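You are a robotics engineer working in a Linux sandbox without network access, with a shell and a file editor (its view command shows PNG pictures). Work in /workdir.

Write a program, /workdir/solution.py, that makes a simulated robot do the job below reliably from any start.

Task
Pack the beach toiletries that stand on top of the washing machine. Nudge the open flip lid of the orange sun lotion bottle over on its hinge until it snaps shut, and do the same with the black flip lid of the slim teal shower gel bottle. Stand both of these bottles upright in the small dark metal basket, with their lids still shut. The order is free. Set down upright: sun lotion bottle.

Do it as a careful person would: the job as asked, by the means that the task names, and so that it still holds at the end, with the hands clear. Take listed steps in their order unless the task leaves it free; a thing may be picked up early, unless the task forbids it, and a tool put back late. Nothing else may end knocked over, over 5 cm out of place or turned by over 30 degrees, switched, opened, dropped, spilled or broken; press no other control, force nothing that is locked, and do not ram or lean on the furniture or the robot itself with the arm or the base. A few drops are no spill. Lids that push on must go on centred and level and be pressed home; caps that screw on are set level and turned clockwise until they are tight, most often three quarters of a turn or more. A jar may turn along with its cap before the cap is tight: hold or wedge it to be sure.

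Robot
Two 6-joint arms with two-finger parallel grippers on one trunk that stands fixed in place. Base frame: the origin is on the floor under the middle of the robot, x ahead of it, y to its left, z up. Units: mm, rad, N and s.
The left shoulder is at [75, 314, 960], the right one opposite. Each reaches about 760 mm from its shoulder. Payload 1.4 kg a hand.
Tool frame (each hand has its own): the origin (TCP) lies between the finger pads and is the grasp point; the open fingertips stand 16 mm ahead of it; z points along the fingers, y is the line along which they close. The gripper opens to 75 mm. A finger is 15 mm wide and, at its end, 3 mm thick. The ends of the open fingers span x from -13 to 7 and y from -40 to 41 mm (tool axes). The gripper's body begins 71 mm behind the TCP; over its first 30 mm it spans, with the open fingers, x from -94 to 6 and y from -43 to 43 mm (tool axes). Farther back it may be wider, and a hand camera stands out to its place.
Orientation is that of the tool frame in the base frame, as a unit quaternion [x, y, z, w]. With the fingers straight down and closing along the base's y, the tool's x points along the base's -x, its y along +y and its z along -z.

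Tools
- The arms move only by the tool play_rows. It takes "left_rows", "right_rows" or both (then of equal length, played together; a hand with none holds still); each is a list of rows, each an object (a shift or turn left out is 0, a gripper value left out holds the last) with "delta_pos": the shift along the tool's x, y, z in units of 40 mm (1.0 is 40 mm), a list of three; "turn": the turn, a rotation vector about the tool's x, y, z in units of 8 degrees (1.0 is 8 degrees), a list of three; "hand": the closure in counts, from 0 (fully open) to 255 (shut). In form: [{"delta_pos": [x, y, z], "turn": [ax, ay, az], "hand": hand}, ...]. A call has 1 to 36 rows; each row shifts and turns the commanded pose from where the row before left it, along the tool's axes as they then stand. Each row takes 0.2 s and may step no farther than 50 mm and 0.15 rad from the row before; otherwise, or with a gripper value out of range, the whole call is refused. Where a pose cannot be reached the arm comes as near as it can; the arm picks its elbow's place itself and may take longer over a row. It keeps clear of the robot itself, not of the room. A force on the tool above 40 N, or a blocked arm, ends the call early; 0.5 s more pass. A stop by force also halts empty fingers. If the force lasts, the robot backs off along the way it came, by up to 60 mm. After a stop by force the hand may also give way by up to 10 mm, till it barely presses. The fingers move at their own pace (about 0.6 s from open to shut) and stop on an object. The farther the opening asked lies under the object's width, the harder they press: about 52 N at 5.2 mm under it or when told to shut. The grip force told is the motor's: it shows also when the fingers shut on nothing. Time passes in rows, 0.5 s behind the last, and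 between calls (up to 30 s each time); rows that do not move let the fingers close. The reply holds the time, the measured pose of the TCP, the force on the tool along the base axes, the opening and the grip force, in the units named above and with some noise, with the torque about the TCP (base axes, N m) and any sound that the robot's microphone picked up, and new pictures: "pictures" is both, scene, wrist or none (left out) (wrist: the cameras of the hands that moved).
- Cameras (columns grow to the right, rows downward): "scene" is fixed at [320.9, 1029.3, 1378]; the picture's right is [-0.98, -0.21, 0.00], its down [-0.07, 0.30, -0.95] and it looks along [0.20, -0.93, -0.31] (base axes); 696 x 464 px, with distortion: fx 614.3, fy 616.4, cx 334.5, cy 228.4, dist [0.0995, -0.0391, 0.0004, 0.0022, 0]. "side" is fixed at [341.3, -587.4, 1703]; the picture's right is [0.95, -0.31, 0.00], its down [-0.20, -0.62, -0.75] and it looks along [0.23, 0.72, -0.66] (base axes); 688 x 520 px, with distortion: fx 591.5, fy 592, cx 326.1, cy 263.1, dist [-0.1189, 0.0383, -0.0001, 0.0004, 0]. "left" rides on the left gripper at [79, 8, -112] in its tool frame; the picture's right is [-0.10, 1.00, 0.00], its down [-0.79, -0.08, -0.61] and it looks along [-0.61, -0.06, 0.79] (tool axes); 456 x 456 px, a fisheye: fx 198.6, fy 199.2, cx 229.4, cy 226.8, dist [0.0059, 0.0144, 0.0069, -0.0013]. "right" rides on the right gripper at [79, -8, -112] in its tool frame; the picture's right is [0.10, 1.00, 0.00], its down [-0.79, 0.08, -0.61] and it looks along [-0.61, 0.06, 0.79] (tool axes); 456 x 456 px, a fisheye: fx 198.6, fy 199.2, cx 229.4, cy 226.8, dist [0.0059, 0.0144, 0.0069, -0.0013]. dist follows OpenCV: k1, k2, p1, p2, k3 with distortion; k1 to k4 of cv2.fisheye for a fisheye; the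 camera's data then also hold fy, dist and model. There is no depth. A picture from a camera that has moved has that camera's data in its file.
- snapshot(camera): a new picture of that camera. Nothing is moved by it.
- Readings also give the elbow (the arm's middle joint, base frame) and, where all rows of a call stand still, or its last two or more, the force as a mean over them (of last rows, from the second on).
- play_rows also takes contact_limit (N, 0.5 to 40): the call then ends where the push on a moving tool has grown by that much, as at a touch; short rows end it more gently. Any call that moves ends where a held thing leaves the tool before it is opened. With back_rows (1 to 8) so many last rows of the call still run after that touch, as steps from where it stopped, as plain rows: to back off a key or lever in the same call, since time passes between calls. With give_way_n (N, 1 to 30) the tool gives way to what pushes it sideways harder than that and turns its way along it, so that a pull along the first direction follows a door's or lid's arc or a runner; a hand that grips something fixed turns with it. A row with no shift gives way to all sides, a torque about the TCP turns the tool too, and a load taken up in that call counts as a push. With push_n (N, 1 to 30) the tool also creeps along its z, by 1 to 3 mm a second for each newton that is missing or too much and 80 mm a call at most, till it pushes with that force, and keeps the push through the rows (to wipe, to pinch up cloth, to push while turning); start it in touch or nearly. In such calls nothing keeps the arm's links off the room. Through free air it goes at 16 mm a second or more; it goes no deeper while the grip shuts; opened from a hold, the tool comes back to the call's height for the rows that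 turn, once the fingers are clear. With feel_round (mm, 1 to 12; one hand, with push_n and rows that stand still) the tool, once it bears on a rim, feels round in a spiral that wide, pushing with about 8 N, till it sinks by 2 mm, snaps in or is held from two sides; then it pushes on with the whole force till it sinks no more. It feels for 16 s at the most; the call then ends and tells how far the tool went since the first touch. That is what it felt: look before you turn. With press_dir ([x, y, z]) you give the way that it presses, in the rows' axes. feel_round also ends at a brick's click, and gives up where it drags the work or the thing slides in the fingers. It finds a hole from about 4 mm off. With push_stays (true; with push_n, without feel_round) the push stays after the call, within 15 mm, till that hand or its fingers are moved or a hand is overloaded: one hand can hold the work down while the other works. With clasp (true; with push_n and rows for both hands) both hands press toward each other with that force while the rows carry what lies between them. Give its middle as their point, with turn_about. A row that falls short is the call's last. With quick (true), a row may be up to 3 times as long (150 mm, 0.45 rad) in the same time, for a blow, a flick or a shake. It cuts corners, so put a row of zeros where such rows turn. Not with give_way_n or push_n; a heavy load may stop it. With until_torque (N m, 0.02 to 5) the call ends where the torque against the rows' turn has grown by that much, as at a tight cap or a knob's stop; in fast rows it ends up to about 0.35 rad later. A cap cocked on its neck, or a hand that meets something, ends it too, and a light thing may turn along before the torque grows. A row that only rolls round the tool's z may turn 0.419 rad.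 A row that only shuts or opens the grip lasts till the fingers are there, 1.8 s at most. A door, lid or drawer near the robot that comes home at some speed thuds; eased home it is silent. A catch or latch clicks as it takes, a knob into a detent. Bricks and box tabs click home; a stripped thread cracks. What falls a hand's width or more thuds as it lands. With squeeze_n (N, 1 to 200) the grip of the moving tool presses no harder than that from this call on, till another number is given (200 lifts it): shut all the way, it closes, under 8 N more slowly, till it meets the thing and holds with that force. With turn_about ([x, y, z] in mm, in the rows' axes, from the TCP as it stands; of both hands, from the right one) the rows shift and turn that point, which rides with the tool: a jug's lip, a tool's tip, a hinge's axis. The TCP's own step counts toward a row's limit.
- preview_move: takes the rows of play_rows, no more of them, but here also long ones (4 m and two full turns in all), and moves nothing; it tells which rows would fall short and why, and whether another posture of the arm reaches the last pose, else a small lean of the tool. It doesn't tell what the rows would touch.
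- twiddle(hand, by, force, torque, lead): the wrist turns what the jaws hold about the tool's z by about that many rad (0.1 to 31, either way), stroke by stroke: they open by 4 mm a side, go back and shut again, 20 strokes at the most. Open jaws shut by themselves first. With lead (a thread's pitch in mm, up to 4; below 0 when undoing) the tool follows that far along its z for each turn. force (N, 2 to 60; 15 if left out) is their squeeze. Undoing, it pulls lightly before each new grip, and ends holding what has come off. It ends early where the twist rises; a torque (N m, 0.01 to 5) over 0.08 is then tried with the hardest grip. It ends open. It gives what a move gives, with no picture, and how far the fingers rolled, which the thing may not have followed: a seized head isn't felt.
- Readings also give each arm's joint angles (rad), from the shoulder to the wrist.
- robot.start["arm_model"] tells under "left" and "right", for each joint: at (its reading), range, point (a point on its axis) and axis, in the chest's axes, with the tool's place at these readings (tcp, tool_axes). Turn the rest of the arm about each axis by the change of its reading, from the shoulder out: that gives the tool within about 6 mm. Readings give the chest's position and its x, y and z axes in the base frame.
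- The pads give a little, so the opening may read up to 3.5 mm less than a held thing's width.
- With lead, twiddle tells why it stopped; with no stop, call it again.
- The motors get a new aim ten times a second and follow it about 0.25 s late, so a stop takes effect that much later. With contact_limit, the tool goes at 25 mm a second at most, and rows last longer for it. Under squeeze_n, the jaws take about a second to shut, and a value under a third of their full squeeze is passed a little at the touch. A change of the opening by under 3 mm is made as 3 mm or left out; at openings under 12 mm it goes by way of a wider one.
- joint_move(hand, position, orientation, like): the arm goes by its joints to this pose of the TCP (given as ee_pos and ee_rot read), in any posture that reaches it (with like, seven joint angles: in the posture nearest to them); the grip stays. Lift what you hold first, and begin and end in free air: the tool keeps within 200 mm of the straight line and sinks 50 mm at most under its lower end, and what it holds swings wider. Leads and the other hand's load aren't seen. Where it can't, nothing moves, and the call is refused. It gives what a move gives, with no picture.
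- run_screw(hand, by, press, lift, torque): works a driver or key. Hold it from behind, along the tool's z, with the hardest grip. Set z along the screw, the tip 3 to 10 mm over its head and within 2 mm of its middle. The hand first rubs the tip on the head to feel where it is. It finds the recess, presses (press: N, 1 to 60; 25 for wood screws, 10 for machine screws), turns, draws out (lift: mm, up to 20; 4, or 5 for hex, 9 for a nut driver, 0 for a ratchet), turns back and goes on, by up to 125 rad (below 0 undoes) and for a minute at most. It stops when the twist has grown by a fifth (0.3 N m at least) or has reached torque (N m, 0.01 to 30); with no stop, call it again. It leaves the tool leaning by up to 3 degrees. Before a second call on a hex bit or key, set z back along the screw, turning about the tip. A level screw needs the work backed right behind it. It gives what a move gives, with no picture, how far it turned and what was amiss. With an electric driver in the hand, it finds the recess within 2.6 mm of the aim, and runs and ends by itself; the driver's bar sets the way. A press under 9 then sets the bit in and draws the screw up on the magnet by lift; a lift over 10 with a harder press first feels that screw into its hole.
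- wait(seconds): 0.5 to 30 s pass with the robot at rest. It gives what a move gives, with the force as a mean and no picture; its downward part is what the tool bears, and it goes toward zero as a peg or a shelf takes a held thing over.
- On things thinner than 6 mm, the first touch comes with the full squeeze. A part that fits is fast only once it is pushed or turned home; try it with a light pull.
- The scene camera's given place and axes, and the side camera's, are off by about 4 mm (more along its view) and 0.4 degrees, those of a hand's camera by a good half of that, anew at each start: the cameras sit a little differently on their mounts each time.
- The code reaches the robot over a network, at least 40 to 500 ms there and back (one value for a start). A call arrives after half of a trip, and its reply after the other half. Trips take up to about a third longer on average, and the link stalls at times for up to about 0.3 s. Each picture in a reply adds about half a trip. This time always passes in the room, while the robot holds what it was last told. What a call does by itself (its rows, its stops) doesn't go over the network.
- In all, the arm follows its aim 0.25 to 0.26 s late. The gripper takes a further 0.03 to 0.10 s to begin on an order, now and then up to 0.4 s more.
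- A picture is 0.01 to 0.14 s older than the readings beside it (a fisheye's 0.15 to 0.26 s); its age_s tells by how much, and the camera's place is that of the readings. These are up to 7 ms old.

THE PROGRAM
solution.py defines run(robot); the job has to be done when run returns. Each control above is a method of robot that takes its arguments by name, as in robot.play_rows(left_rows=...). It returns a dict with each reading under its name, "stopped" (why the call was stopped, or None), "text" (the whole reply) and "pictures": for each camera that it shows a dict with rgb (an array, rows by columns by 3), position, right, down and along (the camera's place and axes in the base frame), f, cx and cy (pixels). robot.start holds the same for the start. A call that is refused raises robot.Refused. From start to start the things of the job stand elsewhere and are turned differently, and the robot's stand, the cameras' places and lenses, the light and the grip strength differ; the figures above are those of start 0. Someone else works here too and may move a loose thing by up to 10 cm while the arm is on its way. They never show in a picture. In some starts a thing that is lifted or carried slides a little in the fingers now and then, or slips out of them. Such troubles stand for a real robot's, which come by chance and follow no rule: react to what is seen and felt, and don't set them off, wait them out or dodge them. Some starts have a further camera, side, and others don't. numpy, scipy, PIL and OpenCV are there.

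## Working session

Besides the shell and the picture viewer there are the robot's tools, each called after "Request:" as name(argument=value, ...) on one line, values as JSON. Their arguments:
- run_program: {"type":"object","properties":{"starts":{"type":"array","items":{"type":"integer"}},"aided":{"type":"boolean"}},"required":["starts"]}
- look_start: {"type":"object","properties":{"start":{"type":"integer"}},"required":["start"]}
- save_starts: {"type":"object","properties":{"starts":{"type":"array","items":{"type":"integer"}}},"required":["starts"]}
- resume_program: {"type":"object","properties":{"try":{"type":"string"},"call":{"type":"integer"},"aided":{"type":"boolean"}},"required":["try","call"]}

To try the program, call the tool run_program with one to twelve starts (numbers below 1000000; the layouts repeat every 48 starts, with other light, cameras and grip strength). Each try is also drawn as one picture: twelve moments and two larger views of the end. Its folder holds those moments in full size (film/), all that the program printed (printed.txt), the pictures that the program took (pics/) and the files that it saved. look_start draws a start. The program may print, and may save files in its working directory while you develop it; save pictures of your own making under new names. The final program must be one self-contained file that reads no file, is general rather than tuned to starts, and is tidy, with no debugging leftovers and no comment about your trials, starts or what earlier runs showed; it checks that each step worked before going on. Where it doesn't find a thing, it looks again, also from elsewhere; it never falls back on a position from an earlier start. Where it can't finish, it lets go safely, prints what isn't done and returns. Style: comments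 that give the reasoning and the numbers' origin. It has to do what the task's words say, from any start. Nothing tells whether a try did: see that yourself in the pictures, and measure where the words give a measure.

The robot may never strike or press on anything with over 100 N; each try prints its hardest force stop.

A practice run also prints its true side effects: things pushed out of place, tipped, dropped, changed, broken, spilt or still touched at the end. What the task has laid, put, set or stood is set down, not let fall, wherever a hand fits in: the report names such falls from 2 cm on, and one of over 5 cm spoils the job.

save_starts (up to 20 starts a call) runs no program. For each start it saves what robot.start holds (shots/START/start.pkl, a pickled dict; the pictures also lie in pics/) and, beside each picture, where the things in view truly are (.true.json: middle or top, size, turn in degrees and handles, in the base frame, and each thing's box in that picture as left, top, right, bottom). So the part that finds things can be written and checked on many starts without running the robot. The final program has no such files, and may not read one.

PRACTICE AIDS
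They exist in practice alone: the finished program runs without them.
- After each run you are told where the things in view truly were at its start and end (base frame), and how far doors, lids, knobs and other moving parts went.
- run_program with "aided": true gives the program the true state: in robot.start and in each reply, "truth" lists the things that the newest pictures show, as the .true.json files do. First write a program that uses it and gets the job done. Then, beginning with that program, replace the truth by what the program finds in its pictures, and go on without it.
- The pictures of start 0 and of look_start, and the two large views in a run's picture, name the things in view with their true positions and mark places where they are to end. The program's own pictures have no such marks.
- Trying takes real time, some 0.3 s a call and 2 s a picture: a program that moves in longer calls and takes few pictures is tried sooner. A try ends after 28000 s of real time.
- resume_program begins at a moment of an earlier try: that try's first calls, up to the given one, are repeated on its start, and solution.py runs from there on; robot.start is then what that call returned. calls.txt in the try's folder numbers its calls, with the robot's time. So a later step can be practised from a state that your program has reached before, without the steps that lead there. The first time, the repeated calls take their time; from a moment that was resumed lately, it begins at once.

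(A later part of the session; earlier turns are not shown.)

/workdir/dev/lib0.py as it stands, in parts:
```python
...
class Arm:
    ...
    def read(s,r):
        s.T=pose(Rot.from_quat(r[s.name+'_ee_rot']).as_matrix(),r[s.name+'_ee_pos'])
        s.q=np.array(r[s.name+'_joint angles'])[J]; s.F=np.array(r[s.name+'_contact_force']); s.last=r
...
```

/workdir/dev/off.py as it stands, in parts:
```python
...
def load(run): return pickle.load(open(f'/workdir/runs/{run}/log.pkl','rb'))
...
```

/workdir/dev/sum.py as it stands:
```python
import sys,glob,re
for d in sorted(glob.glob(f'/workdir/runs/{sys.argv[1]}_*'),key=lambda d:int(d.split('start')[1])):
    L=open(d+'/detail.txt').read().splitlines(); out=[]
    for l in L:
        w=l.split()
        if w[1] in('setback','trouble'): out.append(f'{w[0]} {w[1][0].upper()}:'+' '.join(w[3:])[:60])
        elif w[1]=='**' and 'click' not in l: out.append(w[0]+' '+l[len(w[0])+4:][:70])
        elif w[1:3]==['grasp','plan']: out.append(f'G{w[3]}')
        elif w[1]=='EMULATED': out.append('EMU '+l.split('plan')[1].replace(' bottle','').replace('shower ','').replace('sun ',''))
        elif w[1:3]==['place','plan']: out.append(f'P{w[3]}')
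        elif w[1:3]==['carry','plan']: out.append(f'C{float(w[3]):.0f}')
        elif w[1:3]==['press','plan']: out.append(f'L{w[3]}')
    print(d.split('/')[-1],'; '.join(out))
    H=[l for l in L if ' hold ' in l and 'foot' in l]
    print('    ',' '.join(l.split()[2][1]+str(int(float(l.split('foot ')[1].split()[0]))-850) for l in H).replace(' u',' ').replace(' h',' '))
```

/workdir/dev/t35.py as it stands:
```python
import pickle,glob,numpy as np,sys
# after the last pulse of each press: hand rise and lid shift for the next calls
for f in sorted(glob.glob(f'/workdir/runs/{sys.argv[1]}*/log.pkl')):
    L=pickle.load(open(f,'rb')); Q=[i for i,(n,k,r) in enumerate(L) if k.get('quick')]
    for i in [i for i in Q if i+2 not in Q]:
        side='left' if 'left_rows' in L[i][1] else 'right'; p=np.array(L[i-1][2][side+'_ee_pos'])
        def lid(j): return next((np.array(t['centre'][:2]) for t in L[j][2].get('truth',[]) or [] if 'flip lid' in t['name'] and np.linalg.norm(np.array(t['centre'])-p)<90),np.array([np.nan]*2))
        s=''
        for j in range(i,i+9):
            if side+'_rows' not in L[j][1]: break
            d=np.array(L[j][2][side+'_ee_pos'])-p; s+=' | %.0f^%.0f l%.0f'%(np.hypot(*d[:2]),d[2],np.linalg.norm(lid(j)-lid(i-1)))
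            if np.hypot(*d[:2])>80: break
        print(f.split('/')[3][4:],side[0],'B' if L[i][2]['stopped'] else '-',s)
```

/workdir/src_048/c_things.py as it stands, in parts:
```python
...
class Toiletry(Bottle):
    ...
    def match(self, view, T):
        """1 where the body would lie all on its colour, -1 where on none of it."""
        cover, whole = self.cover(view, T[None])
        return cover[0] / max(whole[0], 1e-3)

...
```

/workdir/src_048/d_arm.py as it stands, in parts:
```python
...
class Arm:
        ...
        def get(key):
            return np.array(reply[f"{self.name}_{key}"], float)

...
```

Request:
run_program(starts=[128,130,3], aided=true)

```text
start 128: the program ran to its end; ended at 407 s after 399 calls; force stops 0; side effects: none; picture: runs/049_start128/film.png
truly, at the start (base frame, mm): orange sun lotion bottle flip lid middle [661.0, 211.0, 1016.0], turned to 80.0 degrees (shut 0.0, open 150.0); teal shower gel bottle flip lid middle [652.0, -154.0, 1036.0], turned to 80.0 degrees (shut 0.0, open 150.0); sun lotion bottle middle [647.0, 214.0, 926.0], turned -102.0 degrees; top basket top [685.0, -21.0, 854.0], turned -90.0 degrees; shower gel bottle middle [653.0, -140.0, 936.0], turned 175.0 degrees; washing machine start button middle [544.0, -275.0, 760.0], slid to -0.0 (shut 0.0, open 2.0); washing machine power button middle [544.0, -170.0, 760.0], slid to -0.0 (shut 0.0, open 2.0); tumble dryer water tank middle [598.0, -462.0, 768.0], slid to 0.0 (shut 0.0, open 200.0); washing machine soap drawer middle [627.0, 166.0, 770.0], slid to 0.0 (shut 0.0, open 200.0); washing machine program dial middle [536.0, -15.0, 776.0], turned to 0.0 degrees (shut 0.0, open 315.0); tumble dryer program dial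 middle [516.0, -645.0, 776.0], turned to 0.0 degrees (shut 0.0, open 315.0); wire basket middle [685.0, -22.0, 902.0], turned -90.0 degrees
truly, at the end (base frame, mm): orange sun lotion bottle flip lid middle [714.0, 18.0, 1010.0], turned to -0.0 degrees (shut 0.0, open 150.0); teal shower gel bottle flip lid middle [627.0, -46.0, 1030.0], turned to -0.0 degrees (shut 0.0, open 150.0); sun lotion bottle middle [714.0, 18.0, 930.0], turned -175.0 degrees; top basket top [685.0, -21.0, 854.0], turned -90.0 degrees; shower gel bottle middle [628.0, -46.0, 940.0], turned -116.0 degrees; washing machine start button middle [544.0, -275.0, 760.0], slid to -0.0 (shut 0.0, open 2.0); washing machine power button middle [544.0, -170.0, 760.0], slid to -0.0 (shut 0.0, open 2.0); washing machine soap drawer middle [627.0, 166.0, 770.0], slid to 0.0 (shut 0.0, open 200.0)
truly, parts that move: orange sun lotion bottle flip lid turns from 0 (shut) to 150 (open) degrees: 80 at the start, -0 to 80 on the way, -0 at the end; teal shower gel bottle flip lid turns from 0 (shut) to 150 (open) degrees: 80 at the start, -0 to 80 on the way, -0 at the end; washing machine start button slides from 0 (shut) to 2 (open) mm: -0 at the start, -0 to -0 on the way, -0 at the end; washing machine power button slides from 0 (shut) to 2 (open) mm: -0 at the start, -0 to -0 on the way, -0 at the end; tumble dryer water tank slides from 0 (shut) to 200 (open) mm: 0 at the start, 0 to 0 on the way, 0 at the end; washing machine soap drawer slides from 0 (shut) to 200 (open) mm: 0 at the start, 0 to 0 on the way, 0 at the end; washing machine program dial turns from 0 (shut) to 315 (open) degrees: 0 at the start, 0 to 0 on the way, 0 at the end; tumble dryer program dial turns from 0 (shut) to 315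 (open) degrees: 0 at the start, 0 to 0 on the way, 0 at the end
Setback: the lid of the sun lotion bottle did not click.
Done: both bottles stand shut in the basket.

start 130: the program ran to its end; ended at 509 s after 485 calls; force stops 0; side effects: none; picture: runs/049_start130/film.png
truly, at the start (base frame, mm): orange sun lotion bottle flip lid middle [737.0, 231.0, 1016.0], turned to 80.0 degrees (shut 0.0, open 150.0); teal shower gel bottle flip lid middle [604.0, -275.0, 1036.0], turned to 80.0 degrees (shut 0.0, open 150.0); sun lotion bottle middle [738.0, 246.0, 926.0], turned 177.0 degrees; top basket top [611.0, -83.0, 854.0], turned 84.0 degrees; shower gel bottle middle [591.0, -282.0, 936.0], turned -61.0 degrees; washing machine start button middle [494.0, -275.0, 760.0], slid to -0.0 (shut 0.0, open 2.0); washing machine power button middle [494.0, -170.0, 760.0], slid to -0.0 (shut 0.0, open 2.0); tumble dryer water tank middle [548.0, -462.0, 768.0], slid to 0.0 (shut 0.0, open 200.0); washing machine soap drawer middle [577.0, 166.0, 770.0], slid to 0.0 (shut 0.0, open 200.0); wire basket middle [611.0, -83.0, 902.0], turned 84.0 degrees; washing machine program dial middle [486.0, -15.0, 776.0], turned to 0.0 degrees (shut 0.0, open 315.0); tumble dryer program dial middle [466.0, -645.0, 776.0], turned to 0.0 degrees (shut 0.0, open 315.0); laundry liquid bottle middle [780.0, 150.0, 950.0], turned -90.0 degrees; laundry liquid bottle cap middle [780.0, 150.0, 1043.0], turned -90.0 degrees
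truly, at the end (base frame, mm): orange sun lotion bottle flip lid middle [581.0, -55.0, 1010.0], turned to -0.0 degrees (shut 0.0, open 150.0); teal shower gel bottle flip lid middle [584.0, -119.0, 1030.0], turned to -0.0 degrees (shut 0.0, open 150.0); sun lotion bottle middle [581.0, -55.0, 930.0], turned 144.0 degrees; top basket top [611.0, -83.0, 854.0], turned 84.0 degrees; shower gel bottle middle [584.0, -119.0, 940.0], turned 8.0 degrees; washing machine start button middle [494.0, -275.0, 760.0], slid to -0.0 (shut 0.0, open 2.0); wire basket middle [611.0, -83.0, 902.0], turned 84.0 degrees; washing machine power button middle [494.0, -170.0, 760.0], slid to -0.0 (shut 0.0, open 2.0); laundry liquid bottle cap middle [780.0, 150.0, 1043.0], turned -90.0 degrees; washing machine soap drawer middle [577.0, 166.0, 770.0], slid to 0.0 (shut 0.0, open 200.0); washing machine program dial middle [486.0, -15.0, 776.0], turned to 0.0 degrees (shut 0.0, open 315.0); tumble dryer water tank middle [548.0, -462.0, 768.0], slid to 0.0 (shut 0.0, open 200.0); laundry liquid bottle middle [780.0, 150.0, 950.0], turned -90.0 degrees
truly, parts that move: orange sun lotion bottle flip lid turns from 0 (shut) to 150 (open) degrees: 80 at the start, -0 to 80 on the way, -0 at the end; teal shower gel bottle flip lid turns from 0 (shut) to 150 (open) degrees: 80 at the start, -0 to 80 on the way, -0 at the end; washing machine start button slides from 0 (shut) to 2 (open) mm: -0 at the start, -0 to -0 on the way, -0 at the end; washing machine power button slides from 0 (shut) to 2 (open) mm: -0 at the start, -0 to -0 on the way, -0 at the end; tumble dryer water tank slides from 0 (shut) to 200 (open) mm: 0 at the start, 0 to 0 on the way, 0 at the end; washing machine soap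 drawer slides from 0 (shut) to 200 (open) mm: 0 at the start, 0 to 0 on the way, 0 at the end; washing machine program dial turns from 0 (shut) to 315 (open) degrees: 0 at the start, 0 to 0 on the way, 0 at the end; tumble dryer program dial turns from 0 (shut) to 315 (open) degrees: 0 at the start, 0 to 0 on the way, 0 at the end
Setback: the lid of the sun lotion bottle did not click.
Done: both bottles stand shut in the basket.

start 3: the program ran to its end; ended at 848 s after 543 calls; force stops 0; side effects: none; picture: runs/049_start3/film.png
truly, at the start (base frame, mm): orange sun lotion bottle flip lid middle [549.0, 301.0, 1016.0], turned to 80.0 degrees (shut 0.0, open 150.0); teal shower gel bottle flip lid middle [531.0, -118.0, 1036.0], turned to 80.0 degrees (shut 0.0, open 150.0); sun lotion bottle middle [562.0, 295.0, 926.0], turned 67.0 degrees; top basket top [587.0, 99.0, 854.0], turned 112.0 degrees; shower gel bottle middle [517.0, -117.0, 936.0], turned -93.0 degrees; tumble dryer water tank middle [548.0, -362.0, 768.0], slid to 0.0 (shut 0.0, open 200.0); washing machine start button middle [494.0, -175.0, 760.0], slid to -0.0 (shut 0.0, open 2.0); tumble dryer program dial middle [466.0, -545.0, 776.0], turned to 0.0 degrees (shut 0.0, open 315.0); washing machine power button middle [494.0, -70.0, 760.0], slid to -0.0 (shut 0.0, open 2.0); washing machine soap drawer middle [577.0, 266.0, 770.0], slid to 0.0 (shut 0.0, open 200.0); washing machine program dial middle [486.0, 85.0, 776.0], turned to 0.0 degrees (shut 0.0, open 315.0); wire basket middle [587.0, 99.0, 902.0], turned 112.0 degrees; t-shirt middle [767.0, -504.0, 880.0], its own corners [[713.0, -349.0, 858.0], [829.0, -342.0, 855.0], [685.0, -449.0, 856.0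], [851.0, -446.0, 861.0]], 26% lying open; tumble dryer power button middle [474.0, -700.0, 760.0], slid to -0.0 (shut 0.0, open 2.0)
truly, at the end (base frame, mm): orange sun lotion bottle flip lid middle [634.0, 145.0, 1010.0], turned to -0.0 degrees (shut 0.0, open 150.0); teal shower gel bottle flip lid middle [564.0, 72.0, 1030.0], turned to -0.0 degrees (shut 0.0, open 150.0); sun lotion bottle middle [634.0, 145.0, 930.0], turned -48.0 degrees; top basket top [587.0, 99.0, 854.0], turned 112.0 degrees; shower gel bottle middle [564.0, 72.0, 940.0], turned -145.0 degrees; wire basket middle [587.0, 99.0, 902.0], turned 112.0 degrees; washing machine start button middle [494.0, -175.0, 760.0], slid to -0.0 (shut 0.0, open 2.0); laundry liquid bottle cap middle [780.0, 250.0, 1043.0], turned -90.0 degrees; tumble dryer water tank middle [548.0, -362.0, 768.0], slid to 0.0 (shut 0.0, open 200.0); washing machine soap drawer middle [577.0, 266.0, 770.0], slid to 0.0 (shut 0.0, open 200.0); washing machine program dial middle [486.0, 85.0, 776.0], turned to 0.0 degrees (shut 0.0, open 315.0); fabric conditioner bottle cap middle [780.0, 110.0, 1043.0], turned -90.0 degrees; washing machine power button middle [494.0, -70.0, 760.0], slid to -0.0 (shut 0.0, open 2.0); laundry liquid bottle middle [780.0, 250.0, 950.0], turned -90.0 degrees
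truly, parts that move: orange sun lotion bottle flip lid turns from 0 (shut) to 150 (open) degrees: 80 at the start, -0 to 80 on the way, -0 at the end; teal shower gel bottle flip lid turns from 0 (shut) to 150 (open) degrees: 80 at the start, -0 to 80 on the way, -0 at the end; tumble dryer water tank slides from 0 (shut) to 200 (open) mm: 0 at the start, 0 to 0 on the way, 0 at the end; washing machine start button slides from 0 (shut) to 2 (open) mm: -0 at the start, -0 to -0 on the way, -0 at the end; tumble dryer program dial turns from 0 (shut) to 315 (open) degrees: 0 at the start, 0 to 0 on the way, 0 at the end; washing machine power button slides from 0 (shut) to 2 (open) mm: -0 at the start, -0 to -0 on the way, -0 at the end; washing machine soap drawer slides from 0 (shut) to 200 (open) mm: 0 at the start, 0 to 0 on the way, 0 at the end; washing machine program dial turns from 0 (shut) to 315 (open) degrees: 0 at the start, 0 to 0 on the way, 0 at the end
Setback: the shower gel bottle has slid in the fingers.
Setback: the shower gel bottle has slid in the fingers.
Setback: the shower gel bottle has slid in the fingers.
Done: both bottles stand shut in the basket.
```

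```bash
cd /workdir; python3 dev/sum.py 049 | cut -c1-700; python3 dev/t35.py 049; grep -n "plan" runs/049_start128/detail.txt | cut -c1-200
```

```text
049_start3 L1.0; L0.93; G0.68; P0.76; C14; G1.0; 262 T:the shower gel bottle has slid in the fingers; 288 S:the shower gel bottle has slid in the fingers; G1.0; 334 T:the shower gel bottle has slid in the fingers; 359 S:the shower gel bottle has slid in the fingers; G1.0; 409 T:the shower gel bottle has slid in the fingers; 435 S:the shower gel bottle has slid in the fingers; G1.0; P1.00; C27
     u-1 12 37 49 53 53 53 53 4 0 0 0 12 0 0 0 0 5 0 0 0 0 10 0 0 24 48 50 51 52 4
049_start128 L0.89; 45  {'stopped in row 5 (left hand)': 'the arm was blocked (hand on someth; 49 S:the lid of the sun lotion bottle did not click; L0.9; L1.0; G0.95; P0.75; C16; G0.69; P0.68; C11
     u0 23 13 40 57 47 48 49 53 52 4 0 23 41 52 50 50 53 49 4
049_start130 L1.0; 42  {'stopped in row 5 (left hand)': 'the arm was blocked (hand on someth; 48 S:the lid of the sun lotion bottle did not click; L0.95; G0.86; P1.00; C48; L0.99; L0.98; G0.97; P1.00; C20; G0.93; P0.87; C27
     u0 12 43 50 52 52 57 0 0 12 39 50 49 49 48 52 4 0 20 23 52 56 54 54 55 53 54 54 4
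start128 l B  | 2^1 l4 | 3^3 l1 | 2^13 l2 | 2^15 l2 | 114^43 l2
start128 l B  | 1^3 l7 | 4^-1 l2 | 4^0 l2 | 2^10 l1 | 2^14 l1 | 112^42 l1
start128 r -  | 1^-3 l1 | 0^9 l1 | 1^21 l1 | 132^28 l1
start130 l B  | 4^6 l21 | 3^2 l24 | 1^2 l24 | 0^3 l18 | 2^8 l16 | 3^15 l16 | 121^41 l16
start130 l -  | 1^-3 l1 | 1^-0 l1 | 1^10 l1 | 1^14 l1 | 123^41 l1
start130 r -  | 1^-3 l0 | 2^6 l0 | 1^19 l1 | 126^39 l1
start3 l B  | 3^-1 l1 | 1^2 l2 | 1^8 l2 | 2^10 l2 | 1^15 l2 | 132^55 l2
start3 r -  | 1^-2 l1 | 1^10 l1 | 0^23 l1 | 120^43 l1
8:10 press plan 0.89 117.45 -60.0 -28.0
23:49 setback plan the lid of the sun lotion bottle did not click
31:57 press plan 0.9 117.35 -60.0 -28.0
50:102 press plan 1.0 123.97 -55.0 -28.0
71:143 grasp plan 0.95 50.0 8
86:191 place plan 0.75 [716.0, 19.0, 983.0] yaw 3
87:191 carry plan 15.78 [750.57, 78.84, 1030.86] [715.57, 18.84, 1030.86]
125:276 grasp plan 0.69 -20.0 20
138:321 place plan 0.68 [635.0, -49.0, 969.0] yaw 64
139:321 carry plan 10.87 [635.03, -144.67, 1016.94] [635.03, -48.52, 1016.94]
```

```bash
cd /workdir; cat dev/t30.py | head -40; sed -n 1,32p runs/049_start130/detail.txt | cut -c1-240; python3 dev/t30.py 049_start130 28 50 left
```

```text
import pickle,numpy as np,sys
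from scipy.spatial.transform import Rotation as R
L=pickle.load(open(f'/workdir/runs/{sys.argv[1]}/log.pkl','rb')); s=sys.argv[4]
name={'left':'sun lotion bottle','right':'shower gel bottle'}[s]
for i in range(int(sys.argv[2]),int(sys.argv[3])):
    n,k,r=L[i]
    if r.get('time') is None: continue
    T={t['name']:t for t in r.get('truth',[]) or []}; t=T.get(name); lid=[v for q,v in T.items() if 'flip lid' in q and name in q]
    M=R.from_quat(r[s+'_ee_rot']).as_matrix()
    print(i,len(k.get(s+'_rows',[])),r[s+'_ee_pos'],'hd %.0f pitch %.1f roll %.1f'%(np.degrees(np.arctan2(M[1,2],M[0,2])),-np.degrees(np.arcsin(M[2,2])),np.degrees(np.arcsin(M[2,1]))),'F',r[s+'_contact_force'],t and (t['centre'],t['tilt']),lid and (lid[0]['now'],lid[0].get('centre')),r.get('heard',''))
2 travel 794.02 1
3 travel 793.59 1
10 basket bas [614.0, -94.0, 848.0] sh [0.99, 0.86, 0.79, 0.19] err [3.0, -11.0] yaw -0
10 survey sun [744.0, 246.0, 847.0] sh [0.69, 0.64, 0.68, 0.8] err [5.0, -0.0, -3.0] yaw 0 lean 0.2 true tilt 0 foot 850.0 lid 80.0 lidm [[0.67, 0.51, 0.48, 0.68], [0.25, 0.24, 0.08, 0.03]]
10 erect 0.51 0.58
10 survey sho [598.0, -289.0, 845.0] sh [0.69, 0.68, 0.76, 0.18] err [7.0, -7.0, -5.0] yaw -1 lean 0.1 true tilt 0 foot 850.0 lid 80.0 lidm [[0.82, 0.39, 0.76, 0.87], [0.14, 0.18, 0.07, 0.23]]
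10 erect 0.53 0.71
10 press plan 1.0 195.55 -20.0 -28.0
11 travel 82.32 1
14 observe sun [739.0, 246.0, 849.0] sh [0.83] err [1.0, -0.0, -1.0] yaw 0 lean 0.1 true tilt 0 foot 850.0 lid 80.0 dbg0
18 observe sun [740.0, 244.0, 851.0] sh [0.99] err [2.0, -2.0, 1.0] yaw 2 lean 0.2 true tilt 0 foot 850.0 lid 80.0 dbg1
28 press 2 [0.0, 0.0, 0.0, 0.0, 0.0, 0.0] [-0.01, 0.02, 0.0, -0.0, -0.01, 0.01]
29 press 2 [-0.2, -0.5, 1.2, 1.18, 0.02, 1.15] [-0.0, 0.03, 0.01, 0.05, -0.0, 0.0]
30 press 2 [-0.2, -0.5, 0.7, 0.81, 0.98, 0.54] [-0.0, 0.03, 0.01, 0.05, -0.0, 0.0]
31 press 1 [-0.2, -0.5, 0.9, 0.81, 0.98, 0.54] [-0.0, 0.03, 0.01, 0.05, 0.0, 0.0]
32 press 6 [-0.3, -0.2, 1.6, 0.33, 1.37, 1.17] [0.0, 0.04, 0.02, 0.08, 0.0, 0.0]
34 press 11 [-0.5, -0.4, 1.7, -0.71, 0.74, -0.26] [-0.0, 0.04, 0.02, 0.08, -0.0, 0.01]
36 press 16 [-2.6, -0.3, 1.7, -0.83, 0.19, -0.26] [-0.0, 0.03, 0.04, 0.06, -0.0, 0.01]
38 press 21 [0.8, -0.8, 1.0, -0.94, 2.25, -0.32] [-0.0, 0.04, 0.01, 0.09, -0.0, 0.01]
40 press 26 [1.6, -0.7, 1.4, -0.28, 0.06, -0.27] [0.0, 0.05, 0.01, 0.09, -0.0, 0.01]
42 **  {'stopped in row 5 (left hand)': 'the arm was blocked (hand on something outside); the commanded pose is now the measured one'} stopped in row 5 (left hand): the arm was blocked (hand on something outside); the commanded pose is now 
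48 setback plan the lid of the sun lotion bottle did not click
48 travel 90.14 1
55 basket bas [616.0, -84.0, 847.0] sh [0.93, 0.91, 0.77, 0.29] err [5.0, -1.0] yaw -0
55 survey sun [746.0, 245.0, 847.0] sh [0.55, 0.8, 0.69, 0.75] err [5.0, -0.0, -3.0] yaw -0 lean 0.2 true tilt 0 foot 850.0 lid 8.1 lidm [[0.39, 0.14, 0.16, 0.04], [0.37, 0.18, 0.14, 0.04]]
55 erect 0.44 0.18
55 survey sho [599.0, -291.0, 846.0] sh [0.74, 0.76, 0.7, 0.03] err [8.0, -9.0, -4.0] yaw -1 lean 0.0 true tilt 0 foot 850.0 lid 80.0 lidm [[0.78, 0.32, 0.81, 0.15], [0.06, 0.2, 0.07, 0.09]]
55 erect 0.32 0.52
55 travel 299.85 1
56 press plan 0.95 195.22 -20.0 -28.0
58 grasp plan 0.86 0.0 20
59 travel 65.59 1
28 2 [765.5, 243.1, 1021.5] hd -26 pitch 1.5 roll -0.3 F [-9.4, -0.1, 1.4] ([738.0, 252.0, 927.0], 5) (7.9, [738.0, 258.0, 1008.0]) 
29 3 [765.7, 243.6, 1020.3] hd -26 pitch 1.4 roll -0.6 F [-5.1, -0.1, 4.8] ([738.0, 253.0, 927.0], 5) (7.7, [738.0, 259.0, 1008.0]) 
30 1 [765.7, 243.6, 1020.8] hd -26 pitch 1.2 roll -0.3 F [0.9, -0.5, 3.6] ([738.0, 253.0, 927.0], 5) (7.7, [739.0, 259.0, 1008.0]) 
31 1 [765.7, 243.6, 1020.6] hd -26 pitch 1.2 roll -0.3 F [0.6, -0.2, 3.7] ([738.0, 253.0, 927.0], 5) (7.7, [739.0, 259.0, 1008.0]) 
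32 2 [765.8, 243.3, 1019.9] hd -26 pitch 1.1 roll -0.2 F [-5.2, 0.1, 4.6] ([738.0, 253.0, 927.0], 5) (7.5, [739.0, 259.0, 1008.0]) 
33 1 [765.8, 243.2, 1020.0] hd -26 pitch 1.2 roll -0.3 F [-4.9, -0.3, 3.3] ([738.0, 253.0, 927.0], 5) (7.6, [739.0, 259.0, 1008.0]) 
34 7 [766.0, 243.5, 1019.8] hd -25 pitch 1.4 roll 0.0 F [-7.3, 0.1, 4.4] ([738.0, 253.0, 927.0], 5) (7.6, [739.0, 261.0, 1008.0]) 
35 1 [766.1, 243.6, 1019.9] hd -25 pitch 1.4 roll 0.0 F [-6.9, -0.5, 3.0] ([738.0, 253.0, 927.0], 5) (7.6, [739.0, 261.0, 1008.0]) 
36 7 [768.1, 243.4, 1019.8] hd -25 pitch 1.6 roll -0.0 F [-6.3, 0.7, 2.7] ([739.0, 253.0, 927.0], 6) (7.5, [741.0, 261.0, 1008.0]) 
37 1 [768.0, 243.5, 1020.3] hd -26 pitch 1.6 roll -0.1 F [6.7, 0.7, 4.9] ([739.0, 253.0, 927.0], 6) (7.5, [741.0, 261.0, 1008.0]) 
38 7 [764.7, 243.9, 1020.5] hd -25 pitch 1.1 roll 0.3 F [2.9, 0.4, 3.0] ([738.0, 253.0, 927.0], 6) (7.5, [738.0, 261.0, 1008.0]) 
39 1 [764.8, 244.0, 1020.2] hd -25 pitch 1.1 roll 0.3 F [-3.2, -0.5, 3.3] ([738.0, 253.0, 927.0], 6) (7.6, [738.0, 261.0, 1008.0]) 
40 7 [763.9, 243.8, 1020.1] hd -25 pitch 1.5 roll -0.2 F [-5.2, -0.8, 2.4] ([737.0, 253.0, 927.0], 5) (7.6, [737.0, 260.0, 1008.0]) 
41 1 [763.9, 243.6, 1019.8] hd -26 pitch 1.8 roll -0.4 F [-6.7, -0.4, 3.8] ([737.0, 253.0, 927.0], 5) (7.6, [737.0, 260.0, 1008.0]) 
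42 7 [767.6, 241.4, 1026.3] hd -26 pitch -0.6 roll 1.3 F [-11.0, 0.0, 1.6] ([737.0, 243.0, 926.0], 2) (8.1, [735.0, 239.0, 1008.0]) 
43 2 [766.5, 243.8, 1022.1] hd -26 pitch 3.3 roll -1.5 F [-3.7, 0.0, 1.0] ([735.0, 242.0, 927.0], 4) (7.7, [732.0, 237.0, 1008.0]) 
44 2 [765.1, 243.2, 1022.0] hd -26 pitch 5.0 roll -2.3 F [-12.5, -1.1, -0.3] ([735.0, 242.0, 927.0], 4) (7.9, [731.0, 237.0, 1009.0]) 
45 3 [763.8, 243.3, 1022.9] hd -26 pitch 5.9 roll -3.3 F [-7.3, -0.8, -0.7] ([740.0, 244.0, 926.0], 1) (8.1, [740.0, 242.0, 1008.0]) 
46 3 [765.4, 243.8, 1028.2] hd -26 pitch 4.8 roll -2.7 F [2.3, -0.4, -1.8] ([740.0, 245.0, 926.0], 0) (8.1, [740.0, 244.0, 1008.0]) 
47 2 [766.7, 243.4, 1035.0] hd -26 pitch 3.8 roll -2.0 F [-11.9, -1.0, -1.4] ([740.0, 245.0, 926.0], 0) (8.1, [740.0, 244.0, 1008.0]) 
48 15 [647.1, 274.2, 1060.6] hd -18 pitch 19.5 roll 2.7 F [-2.2, -0.4, -2.5] ([740.0, 245.0, 926.0], 0) (8.1, [740.0, 244.0, 1008.0]) 
49 10 [409.4, 262.5, 1142.1] hd -23 pitch 40.1 roll -1.5 F [-3.0, 0.0, -5.1] ([740.0, 245.0, 926.0], 0) (8.1, [740.0, 244.0, 1008.0]) 
```

```bash
cd /workdir; cat > dev/t36.py <<'E'
import pickle,numpy as np,sys,glob,re
for d in sorted(glob.glob('/workdir/runs/0[34]*_start*')):
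    try: L=pickle.load(open(d+'/log.pkl','rb')); D=open(d+'/detail.txt').read().splitlines()
    except Exception: continue
    if int(d.split('/')[-1][:3])<int(sys.argv[1]): continue
    starts=[int(l.split()[0]) for l in D if re.match(r'\d+ press 2 \[0.0, 0.0, 0.0, 0.0, 0.0, 0.0\]',l)]
    out=[]
    for i0 in starts:
        k=L[i0-1][1]; s='left' if 'left_rows' in k else 'right'
        name={'left':'sun lotion bottle','right':'shower gel bottle'}[s]
        seq=[]
        for i in range(i0-7,min(i0+22,len(L))):
            r=L[i][2]
            T={t['name']:t for t in r.get('truth',[]) or []}
            t=T.get(name)
            if t and 'tilt' in t: seq.append(('|' if i==i0 else '')+'%x'%min(15,t['tilt']))
            elif t: seq.append(('|' if i==i0 else '')+'0')
        out.append(s[0]+':'+''.join(seq))
    print(d.split('/')[-1].ljust(14),'  '.join(out))
E
python3 dev/t36.py 30
```

```text
030_start102   l:0000500|0000001111111133100000  r:0000030|0000000000100000000000
030_start103   l:0020000|0000000000000000011000  r:0000201|0000000000000000000000
030_start104   l:0000142|0000000000100000000000  r:0000000|0000000011110000000000
030_start105   l:0000210|2333333333330010000000  r:0000100|0000000000000000000000
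030_start96    l:0000013|1000000000000000000000  r:0000010|0000000000111000000000
030_start97    l:0002000|1000000000000000000000  r:0010000|1122222222332000000000
030_start98    l:0020000|0000110000000010000000  r:0000400|1111110000000000000000
030_start99    l:0000022|0000000000000001000000  r:0000120|0000000000000000000000
033_start118   l:0000055|2110000000000000000000  r:0000000|0000010000000000000000
033_start119   l:0000010|2222222222220000000000  r:0000200|0000000000000000000000
034_start118   l:0000030|1000000000000000000000  r:0000100|0000000000000000000000
034_start119   l:0010000|0000000000000000000000  r:0000100|0000000000000000000000
034_start126   l:0000030|0000000000000000000000  r:0000020|0000000000100000000000
034_start128   l:0000220|000000000000000046ffff  r:0000000|0000000000000000000000
034_start129   l:0000200|0000000000000000000000  r:0000003|2111111111210000000000
034_start130   l:0000122|0000000000111003230000  l:0000000|0000000000000000000000  r:0030000|1111111111112210000000
045_start104   l:0000040|0000001110000000000000  r:0000000|2222222222332000000000
045_start128   l:0000065|4333333323233312000000  r:0000044|4333332211010000000000
045_start130   l:0000030|2222222222222200000000  l:0000000|0000000000001000000000  r:0030000|2121222222223311000000
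045_start24    l:0000077|5555555555541510000000  r:0000020|0000000000000000000000
045_start34    l:0000001|0000000011101110000000  l:0000000|0000000000000010000000  r:0001000|0000000000000000000000
045_start98    l:0030000|0000000000000000000000  l:0000000|0000000000100000000000  r:0000200|0000000000000000000000
047_start102   l:0000110|0000000000000000000000  r:0000006|4333333333430000000000
047_start104   l:0000042|1110000000110000000000  r:0000000|2222322222331100000000
047_start105   l:0000030|1111111111000000000000  r:0000100|0000001111000000000000
047_start128   l:0000051|0000000000000000000000  l:0000000|0000111100220000000000  r:0000112|1111111111000000000000
047_start130   l:0000020|11111111111111008fffff  r:0000000|1111111111111110000000
047_start24    l:0000212|0000000000000000000000  r:0000000|0000000000000000000000
047_start3     l:0000120|0000000000000000010000  r:0000000|0000000000000000000000
047_start98    l:0023100|0000000000001100000000  r:0000100|1111110000000000000000
048_start128   l:0000020|0001000000001100100000  l:0000000|0000111111200000000000  r:0000054|3322210000001000000000
048_start130   l:0000000|1001111111111111000000  l:0000000|0000000000000000000000  r:0020000|2221111122222220000000
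048_start24    l:0000131|0000000000000000000000  r:0000020|0000000000000000000000
048_start3     l:0000031|0000000000000031000000  r:0000000|0000000000000000000000
048_start34    l:0000000|0000000000110011000000  l:0000000|0000000000000000000000  r:0000244|2222222000000000000000
048_start82    l:0000016|4333222211210000000000  r:0000010|0000000000000000000000
049_start128   l:0000000|0000000000000010100000  l:0000000|0011111000300000000000  r:0000000|0000000000000000000000
049_start130   l:0000163|5555555566665524410000  l:0000000|0000000000000000000000  r:0030000|0000000000001100000000
049_start3     l:0000030|0000000000000000000000  r:0000000|0000100000000000000000
```

```bash
cd /workdir; cat > dev/t37.py <<'E'
import pickle,numpy as np,sys,glob,re
from scipy.spatial.transform import Rotation as R
for d in sys.argv[1:]:
    d='/workdir/runs/'+d
    L=pickle.load(open(d+'/log.pkl','rb')); D=open(d+'/detail.txt').read().splitlines()
    starts=[int(l.split()[0]) for l in D if re.match(r'\d+ press 2 \[0.0, 0.0, 0.0, 0.0, 0.0, 0.0\]',l)]
    for i0 in starts:
        k=L[i0-1][1]; s='left' if 'left_rows' in k else 'right'
        name={'left':'sun lotion bottle','right':'shower gel bottle'}[s]
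        ref=None; print(d.split('/')[-1],s)
        for i in range(i0-8,i0+2):
            r=L[i][2]
            T={t['name']:t for t in r.get('truth',[]) or []}
            t=T.get(name); lid=[v for q,v in T.items() if 'flip lid' in q and name in q]
            if not t or not lid: continue
            lid=lid[0]; c=np.array(t['centre']); lc=np.array(lid['centre']); p=np.array(r[s+'_ee_pos'])
            M=R.from_quat(r[s+'_ee_rot']).as_matrix(); p=p+M@[7,0,-28]
            if ref is None:
                if lid['now']<70: break
                u=(lc-c)[:2]; u/=np.linalg.norm(u); v=np.array([-u[1],u[0]]); ref=(c,p,u,v); print('   finger vs hinge dir %.0f'%np.degrees(np.arctan2(M[:2,2]@v,M[:2,2]@u)))
            c0,p0,u,v=ref
            print('   %d pad y %.0f x %.0f z %.0f | lid %.0f  y %.0f x %.0f | body y %.0f x %.0f tilt %s'%(i,(p-p0)[:2]@u+18,(p-p0)[:2]@v,(p-p0)[2]+40,lid['now'],(lc-c0)[:2]@u,(lc-c0)[:2]@v,(c-c0)[:2]@u,(c-c0)[:2]@v,t.get('tilt')))
E
python3 dev/t37.py 049_start130 045_start24 048_start82 045_start128 047_start102 048_start34
```

```text
049_start130 left
   finger vs hinge dir 69
   20 pad y 18 x 0 z 40 | lid 80  y 15 x 0 | body y 0 x 0 tilt 0
   21 pad y 19 x -0 z 37 | lid 80  y 15 x 0 | body y 0 x 0 tilt 0
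   22 pad y 17 x -1 z 31 | lid 80  y 15 x 0 | body y 0 x 0 tilt 0
   23 pad y 10 x -0 z 32 | lid 80  y 14 x -0 | body y 0 x 0 tilt 0
   24 pad y 7 x 0 z 29 | lid 76  y 13 x -0 | body y 0 x 0 tilt 0
   25 pad y 1 x -1 z 27 | lid 57  y 11 x -0 | body y 1 x 0 tilt 1
   26 pad y -2 x -2 z 13 | lid 8  y 16 x -1 | body y 7 x -1 tilt 6
   27 pad y -6 x -2 z 11 | lid 8  y -9 x -1 | body y -4 x -0 tilt 3
   28 pad y -10 x -2 z 10 | lid 8  y -12 x -1 | body y -6 x -0 tilt 5
   29 pad y -11 x -2 z 9 | lid 8  y -13 x -1 | body y -7 x -0 tilt 5
049_start130 left
049_start130 right
   finger vs hinge dir -90
   215 pad y 18 x 0 z 40 | lid 80  y 15 x 0 | body y 0 x 0 tilt 0
   216 pad y 18 x 1 z 37 | lid 80  y 15 x 0 | body y 0 x 0 tilt 0
   217 pad y 17 x 2 z 34 | lid 79  y 14 x 0 | body y 0 x 0 tilt 0
   218 pad y 7 x 3 z 23 | lid 25  y -5 x -1 | body y -4 x -0 tilt 3
   219 pad y 6 x 2 z 21 | lid 22  y 2 x -0 | body y 0 x 0 tilt 0
   220 pad y -1 x 3 z 23 | lid 22  y 2 x -0 | body y 0 x 0 tilt 0
   221 pad y -4 x 2 z 19 | lid 15  y 1 x 0 | body y 0 x 0 tilt 0
   222 pad y -8 x 1 z 16 | lid 9  y 1 x -0 | body y 0 x 0 tilt 0
   223 pad y -12 x 1 z 15 | lid 8  y 1 x -0 | body y 0 x 0 tilt 0
   224 pad y -12 x 1 z 13 | lid 8  y 1 x -0 | body y 0 x 0 tilt 0
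045_start24 left
   finger vs hinge dir 69
   21 pad y 18 x 0 z 40 | lid 80  y 14 x 0 | body y 0 x 0 tilt 0
   22 pad y 20 x -1 z 47 | lid 80  y 14 x 0 | body y 0 x 0 tilt 0
   23 pad y 18 x -1 z 49 | lid 80  y 14 x 0 | body y 0 x 0 tilt 0
   24 pad y 14 x -1 z 46 | lid 80  y 14 x 0 | body y 0 x 0 tilt 0
   25 pad y 5 x -1 z 39 | lid 80  y 14 x 0 | body y 0 x 0 tilt 0
   26 pad y 2 x -1 z 39 | lid 79  y 14 x 0 | body y 0 x 0 tilt 0
   27 pad y -3 x -3 z 25 | lid 16  y 20 x -1 | body y 9 x -0 tilt 7
   28 pad y -5 x -3 z 21 | lid 8  y 20 x -1 | body y 10 x -1 tilt 7
   29 pad y -11 x -3 z 20 | lid 8  y 14 x -1 | body y 6 x -1 tilt 5
   30 pad y -12 x -2 z 20 | lid 7  y 14 x -1 | body y 6 x -1 tilt 5
045_start24 right
   finger vs hinge dir 85
   64 pad y 18 x 0 z 40 | lid 80  y 15 x 0 | body y 0 x 0 tilt 0
   65 pad y 18 x -1 z 39 | lid 80  y 15 x 0 | body y 0 x 0 tilt 0
   66 pad y 16 x -1 z 50 | lid 80  y 15 x 0 | body y 0 x 0 tilt 0
   67 pad y 12 x 1 z 41 | lid 80  y 15 x 0 | body y 0 x 0 tilt 0
   68 pad y 6 x -0 z 34 | lid 80  y 15 x 0 | body y 0 x 0 tilt 0
   69 pad y 0 x 0 z 33 | lid 70  y 12 x -0 | body y 0 x 0 tilt 0
   70 pad y -2 x -1 z 28 | lid 42  y 11 x -1 | body y 3 x 0 tilt 2
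   71 pad y -8 x -0 z 16 | lid 8  y -1 x -0 | body y -1 x 1 tilt 0
   72 pad y -10 x -0 z 16 | lid 8  y 0 x 0 | body y 0 x 0 tilt 0
   73 pad y -10 x 0 z 15 | lid 8  y 0 x 0 | body y 0 x 0 tilt 0
048_start82 left
   finger vs hinge dir 69
   21 pad y 18 x 0 z 40 | lid 80  y 15 x 0 | body y 0 x 0 tilt 0
   22 pad y 18 x -0 z 43 | lid 80  y 15 x 0 | body y 0 x 0 tilt 0
   23 pad y 14 x -1 z 40 | lid 80  y 15 x 0 | body y 0 x 0 tilt 0
   24 pad y 8 x -2 z 40 | lid 80  y 15 x 0 | body y 0 x 0 tilt 0
   25 pad y 5 x -2 z 36 | lid 79  y 14 x -0 | body y 0 x 0 tilt 0
   26 pad y -0 x -3 z 34 | lid 77  y 14 x -0 | body y 0 x 0 tilt 0
   27 pad y -5 x -2 z 31 | lid 59  y 7 x 0 | body y -1 x -0 tilt 1
   28 pad y -7 x -2 z 15 | lid 8  y 18 x 1 | body y 8 x 1 tilt 6
   29 pad y -14 x -2 z 14 | lid 8  y 10 x 1 | body y 5 x 0 tilt 4
   30 pad y -13 x -3 z 13 | lid 8  y 9 x 1 | body y 4 x 0 tilt 3
048_start82 right
   finger vs hinge dir -89
   58 pad y 18 x 0 z 40 | lid 80  y 15 x 0 | body y 0 x 0 tilt 0
   59 pad y 16 x 4 z 30 | lid 80  y 15 x 0 | body y 0 x 0 tilt 0
   60 pad y 15 x 5 z 20 | lid 80  y 15 x 0 | body y 0 x 0 tilt 0
   61 pad y 7 x 7 z 19 | lid 67  y 12 x 1 | body y 0 x 0 tilt 0
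   62 pad y 4 x 6 z 18 | lid 62  y 10 x 0 | body y 0 x 0 tilt 0
   63 pad y -1 x 6 z 15 | lid 48  y 8 x 0 | body y 0 x 0 tilt 0
   64 pad y -5 x 6 z 10 | lid 31  y 7 x -0 | body y 2 x -0 tilt 1
   65 pad y -9 x 6 z 4 | lid 17  y 1 x 0 | body y 0 x 0 tilt 0
   66 pad y -14 x 6 z 1 | lid 9  y 0 x 0 | body y 0 x 0 tilt 0
   67 pad y -14 x 6 z -0 | lid 7  y 0 x 0 | body y 0 x 0 tilt 0
045_start128 left
   finger vs hinge dir 60
   20 pad y 18 x 0 z 40 | lid 80  y 14 x 0 | body y 0 x 0 tilt 0
   21 pad y 17 x 1 z 46 | lid 80  y 14 x 0 | body y 0 x 0 tilt 0
   22 pad y 14 x 1 z 43 | lid 80  y 14 x 0 | body y 0 x 0 tilt 0
   23 pad y 7 x 2 z 39 | lid 80  y 14 x 0 | body y 0 x 0 tilt 0
   24 pad y 4 x 1 z 38 | lid 76  y 13 x -0 | body y 0 x 0 tilt 0
   25 pad y 1 x 0 z 37 | lid 68  y 12 x 1 | body y 0 x 0 tilt 0
   26 pad y -6 x 2 z 20 | lid 8  y 17 x 2 | body y 8 x 1 tilt 6
   27 pad y -9 x 1 z 19 | lid 8  y 14 x 1 | body y 7 x 0 tilt 5
   28 pad y -13 x 1 z 19 | lid 8  y 10 x 1 | body y 5 x 0 tilt 4
   29 pad y -15 x 1 z 17 | lid 8  y 9 x 1 | body y 4 x 1 tilt 3
045_start128 right
   finger vs hinge dir 55
   64 pad y 18 x 0 z 40 | lid 80  y 14 x 0 | body y 0 x 0 tilt 0
   65 pad y 18 x -2 z 44 | lid 80  y 14 x 0 | body y 0 x 0 tilt 0
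   66 pad y 13 x -3 z 49 | lid 80  y 14 x 0 | body y 0 x 0 tilt 0
   67 pad y 8 x -1 z 42 | lid 80  y 14 x 0 | body y 0 x 0 tilt 0
   68 pad y 5 x -0 z 35 | lid 76  y 13 x -0 | body y 0 x 0 tilt 0
   69 pad y -2 x 0 z 33 | lid 60  y 9 x -0 | body y 0 x 0 tilt 0
   70 pad y -4 x 1 z 16 | lid 8  y -13 x -1 | body y -6 x -0 tilt 4
   71 pad y -7 x -0 z 17 | lid 8  y -13 x -1 | body y -7 x -0 tilt 4
   72 pad y -13 x 0 z 18 | lid 8  y 12 x -1 | body y 6 x -1 tilt 4
   73 pad y -15 x 1 z 17 | lid 8  y 10 x -0 | body y 5 x -1 tilt 3
047_start102 left
   finger vs hinge dir -94
   25 pad y 18 x 0 z 40 | lid 80  y 14 x 0 | body y 0 x 0 tilt 0
   26 pad y 18 x 0 z 41 | lid 80  y 14 x 0 | body y 0 x 0 tilt 0
   27 pad y 12 x 1 z 38 | lid 80  y 14 x 0 | body y 0 x 0 tilt 0
   28 pad y 9 x 2 z 33 | lid 79  y 14 x 0 | body y 0 x 0 tilt 0
   29 pad y 5 x 1 z 32 | lid 71  y 12 x 0 | body y 0 x 0 tilt 0
   30 pad y -0 x -1 z 28 | lid 48  y 4 x 1 | body y -1 x 1 tilt 1
   31 pad y -4 x 1 z 16 | lid 11  y 3 x 1 | body y 1 x 0 tilt 1
   32 pad y -9 x -1 z 15 | lid 11  y 1 x -1 | body y 0 x 0 tilt 0
   33 pad y -11 x -0 z 14 | lid 8  y 0 x 0 | body y 0 x 0 tilt 0
   34 pad y -11 x -0 z 13 | lid 8  y 1 x -1 | body y 0 x 0 tilt 0
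047_start102 right
   finger vs hinge dir 93
   67 pad y 18 x 0 z 40 | lid 80  y 14 x 0 | body y 0 x 0 tilt 0
   68 pad y 19 x -0 z 33 | lid 80  y 14 x 0 | body y 0 x 0 tilt 0
   69 pad y 17 x -0 z 27 | lid 80  y 14 x 0 | body y 0 x 0 tilt 0
   70 pad y 13 x 1 z 24 | lid 80  y 14 x 0 | body y 0 x 0 tilt 0
   71 pad y 5 x -2 z 21 | lid 80  y 14 x 0 | body y 0 x 0 tilt 0
   72 pad y 3 x -1 z 21 | lid 76  y 13 x 0 | body y 0 x 0 tilt 0
   73 pad y -1 x -0 z 20 | lid 66  y 12 x 1 | body y 1 x 1 tilt 0
   74 pad y -5 x -1 z 3 | lid 8  y 18 x -0 | body y 9 x -0 tilt 6
   75 pad y -11 x -3 z 3 | lid 8  y 11 x -1 | body y 5 x -0 tilt 4
   76 pad y -12 x -3 z 2 | lid 8  y 11 x -1 | body y 5 x -0 tilt 3
048_start34 left
   finger vs hinge dir 64
   23 pad y 18 x 0 z 40 | lid 80  y 15 x 0 | body y 0 x 0 tilt 0
   24 pad y 18 x -0 z 40 | lid 80  y 15 x 0 | body y 0 x 0 tilt 0
   25 pad y 16 x -0 z 32 | lid 80  y 15 x 0 | body y 0 x 0 tilt 0
   26 pad y 8 x -0 z 36 | lid 80  y 15 x 0 | body y 0 x 0 tilt 0
   27 pad y 6 x 0 z 35 | lid 80  y 15 x 0 | body y 0 x 0 tilt 0
   28 pad y 1 x -0 z 27 | lid 79  y 14 x -0 | body y 0 x 0 tilt 0
   29 pad y -4 x -1 z 26 | lid 68  y 12 x 1 | body y 0 x 0 tilt 0
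   30 pad y -8 x -0 z 9 | lid 9  y 0 x 0 | body y 0 x 0 tilt 0
   31 pad y -10 x -1 z 9 | lid 8  y 1 x 0 | body y 0 x 0 tilt 0
   32 pad y -10 x -1 z 8 | lid 8  y 0 x 0 | body y 0 x 0 tilt 0
048_start34 left
048_start34 right
   finger vs hinge dir -89
   216 pad y 18 x 0 z 40 | lid 80  y 15 x 0 | body y 0 x 0 tilt 0
   217 pad y 18 x 0 z 41 | lid 80  y 15 x 0 | body y 0 x 0 tilt 0
   218 pad y 16 x 1 z 38 | lid 80  y 15 x 0 | body y 0 x 0 tilt 0
   219 pad y 9 x 0 z 37 | lid 80  y 15 x 0 | body y 0 x 0 tilt 0
   220 pad y 6 x 1 z 35 | lid 80  y 15 x 0 | body y 0 x 0 tilt 0
   221 pad y -1 x 1 z 30 | lid 46  y 14 x 0 | body y 4 x 0 tilt 2
   222 pad y -4 x 0 z 21 | lid 18  y 13 x 0 | body y 6 x 0 tilt 4
   223 pad y -7 x -0 z 16 | lid 8  y 11 x -0 | body y 5 x -1 tilt 4
   224 pad y -12 x -1 z 16 | lid 8  y 7 x -0 | body y 3 x -1 tilt 2
   225 pad y -12 x -1 z 15 | lid 8  y 8 x -1 | body y 3 x -1 tilt 2
```

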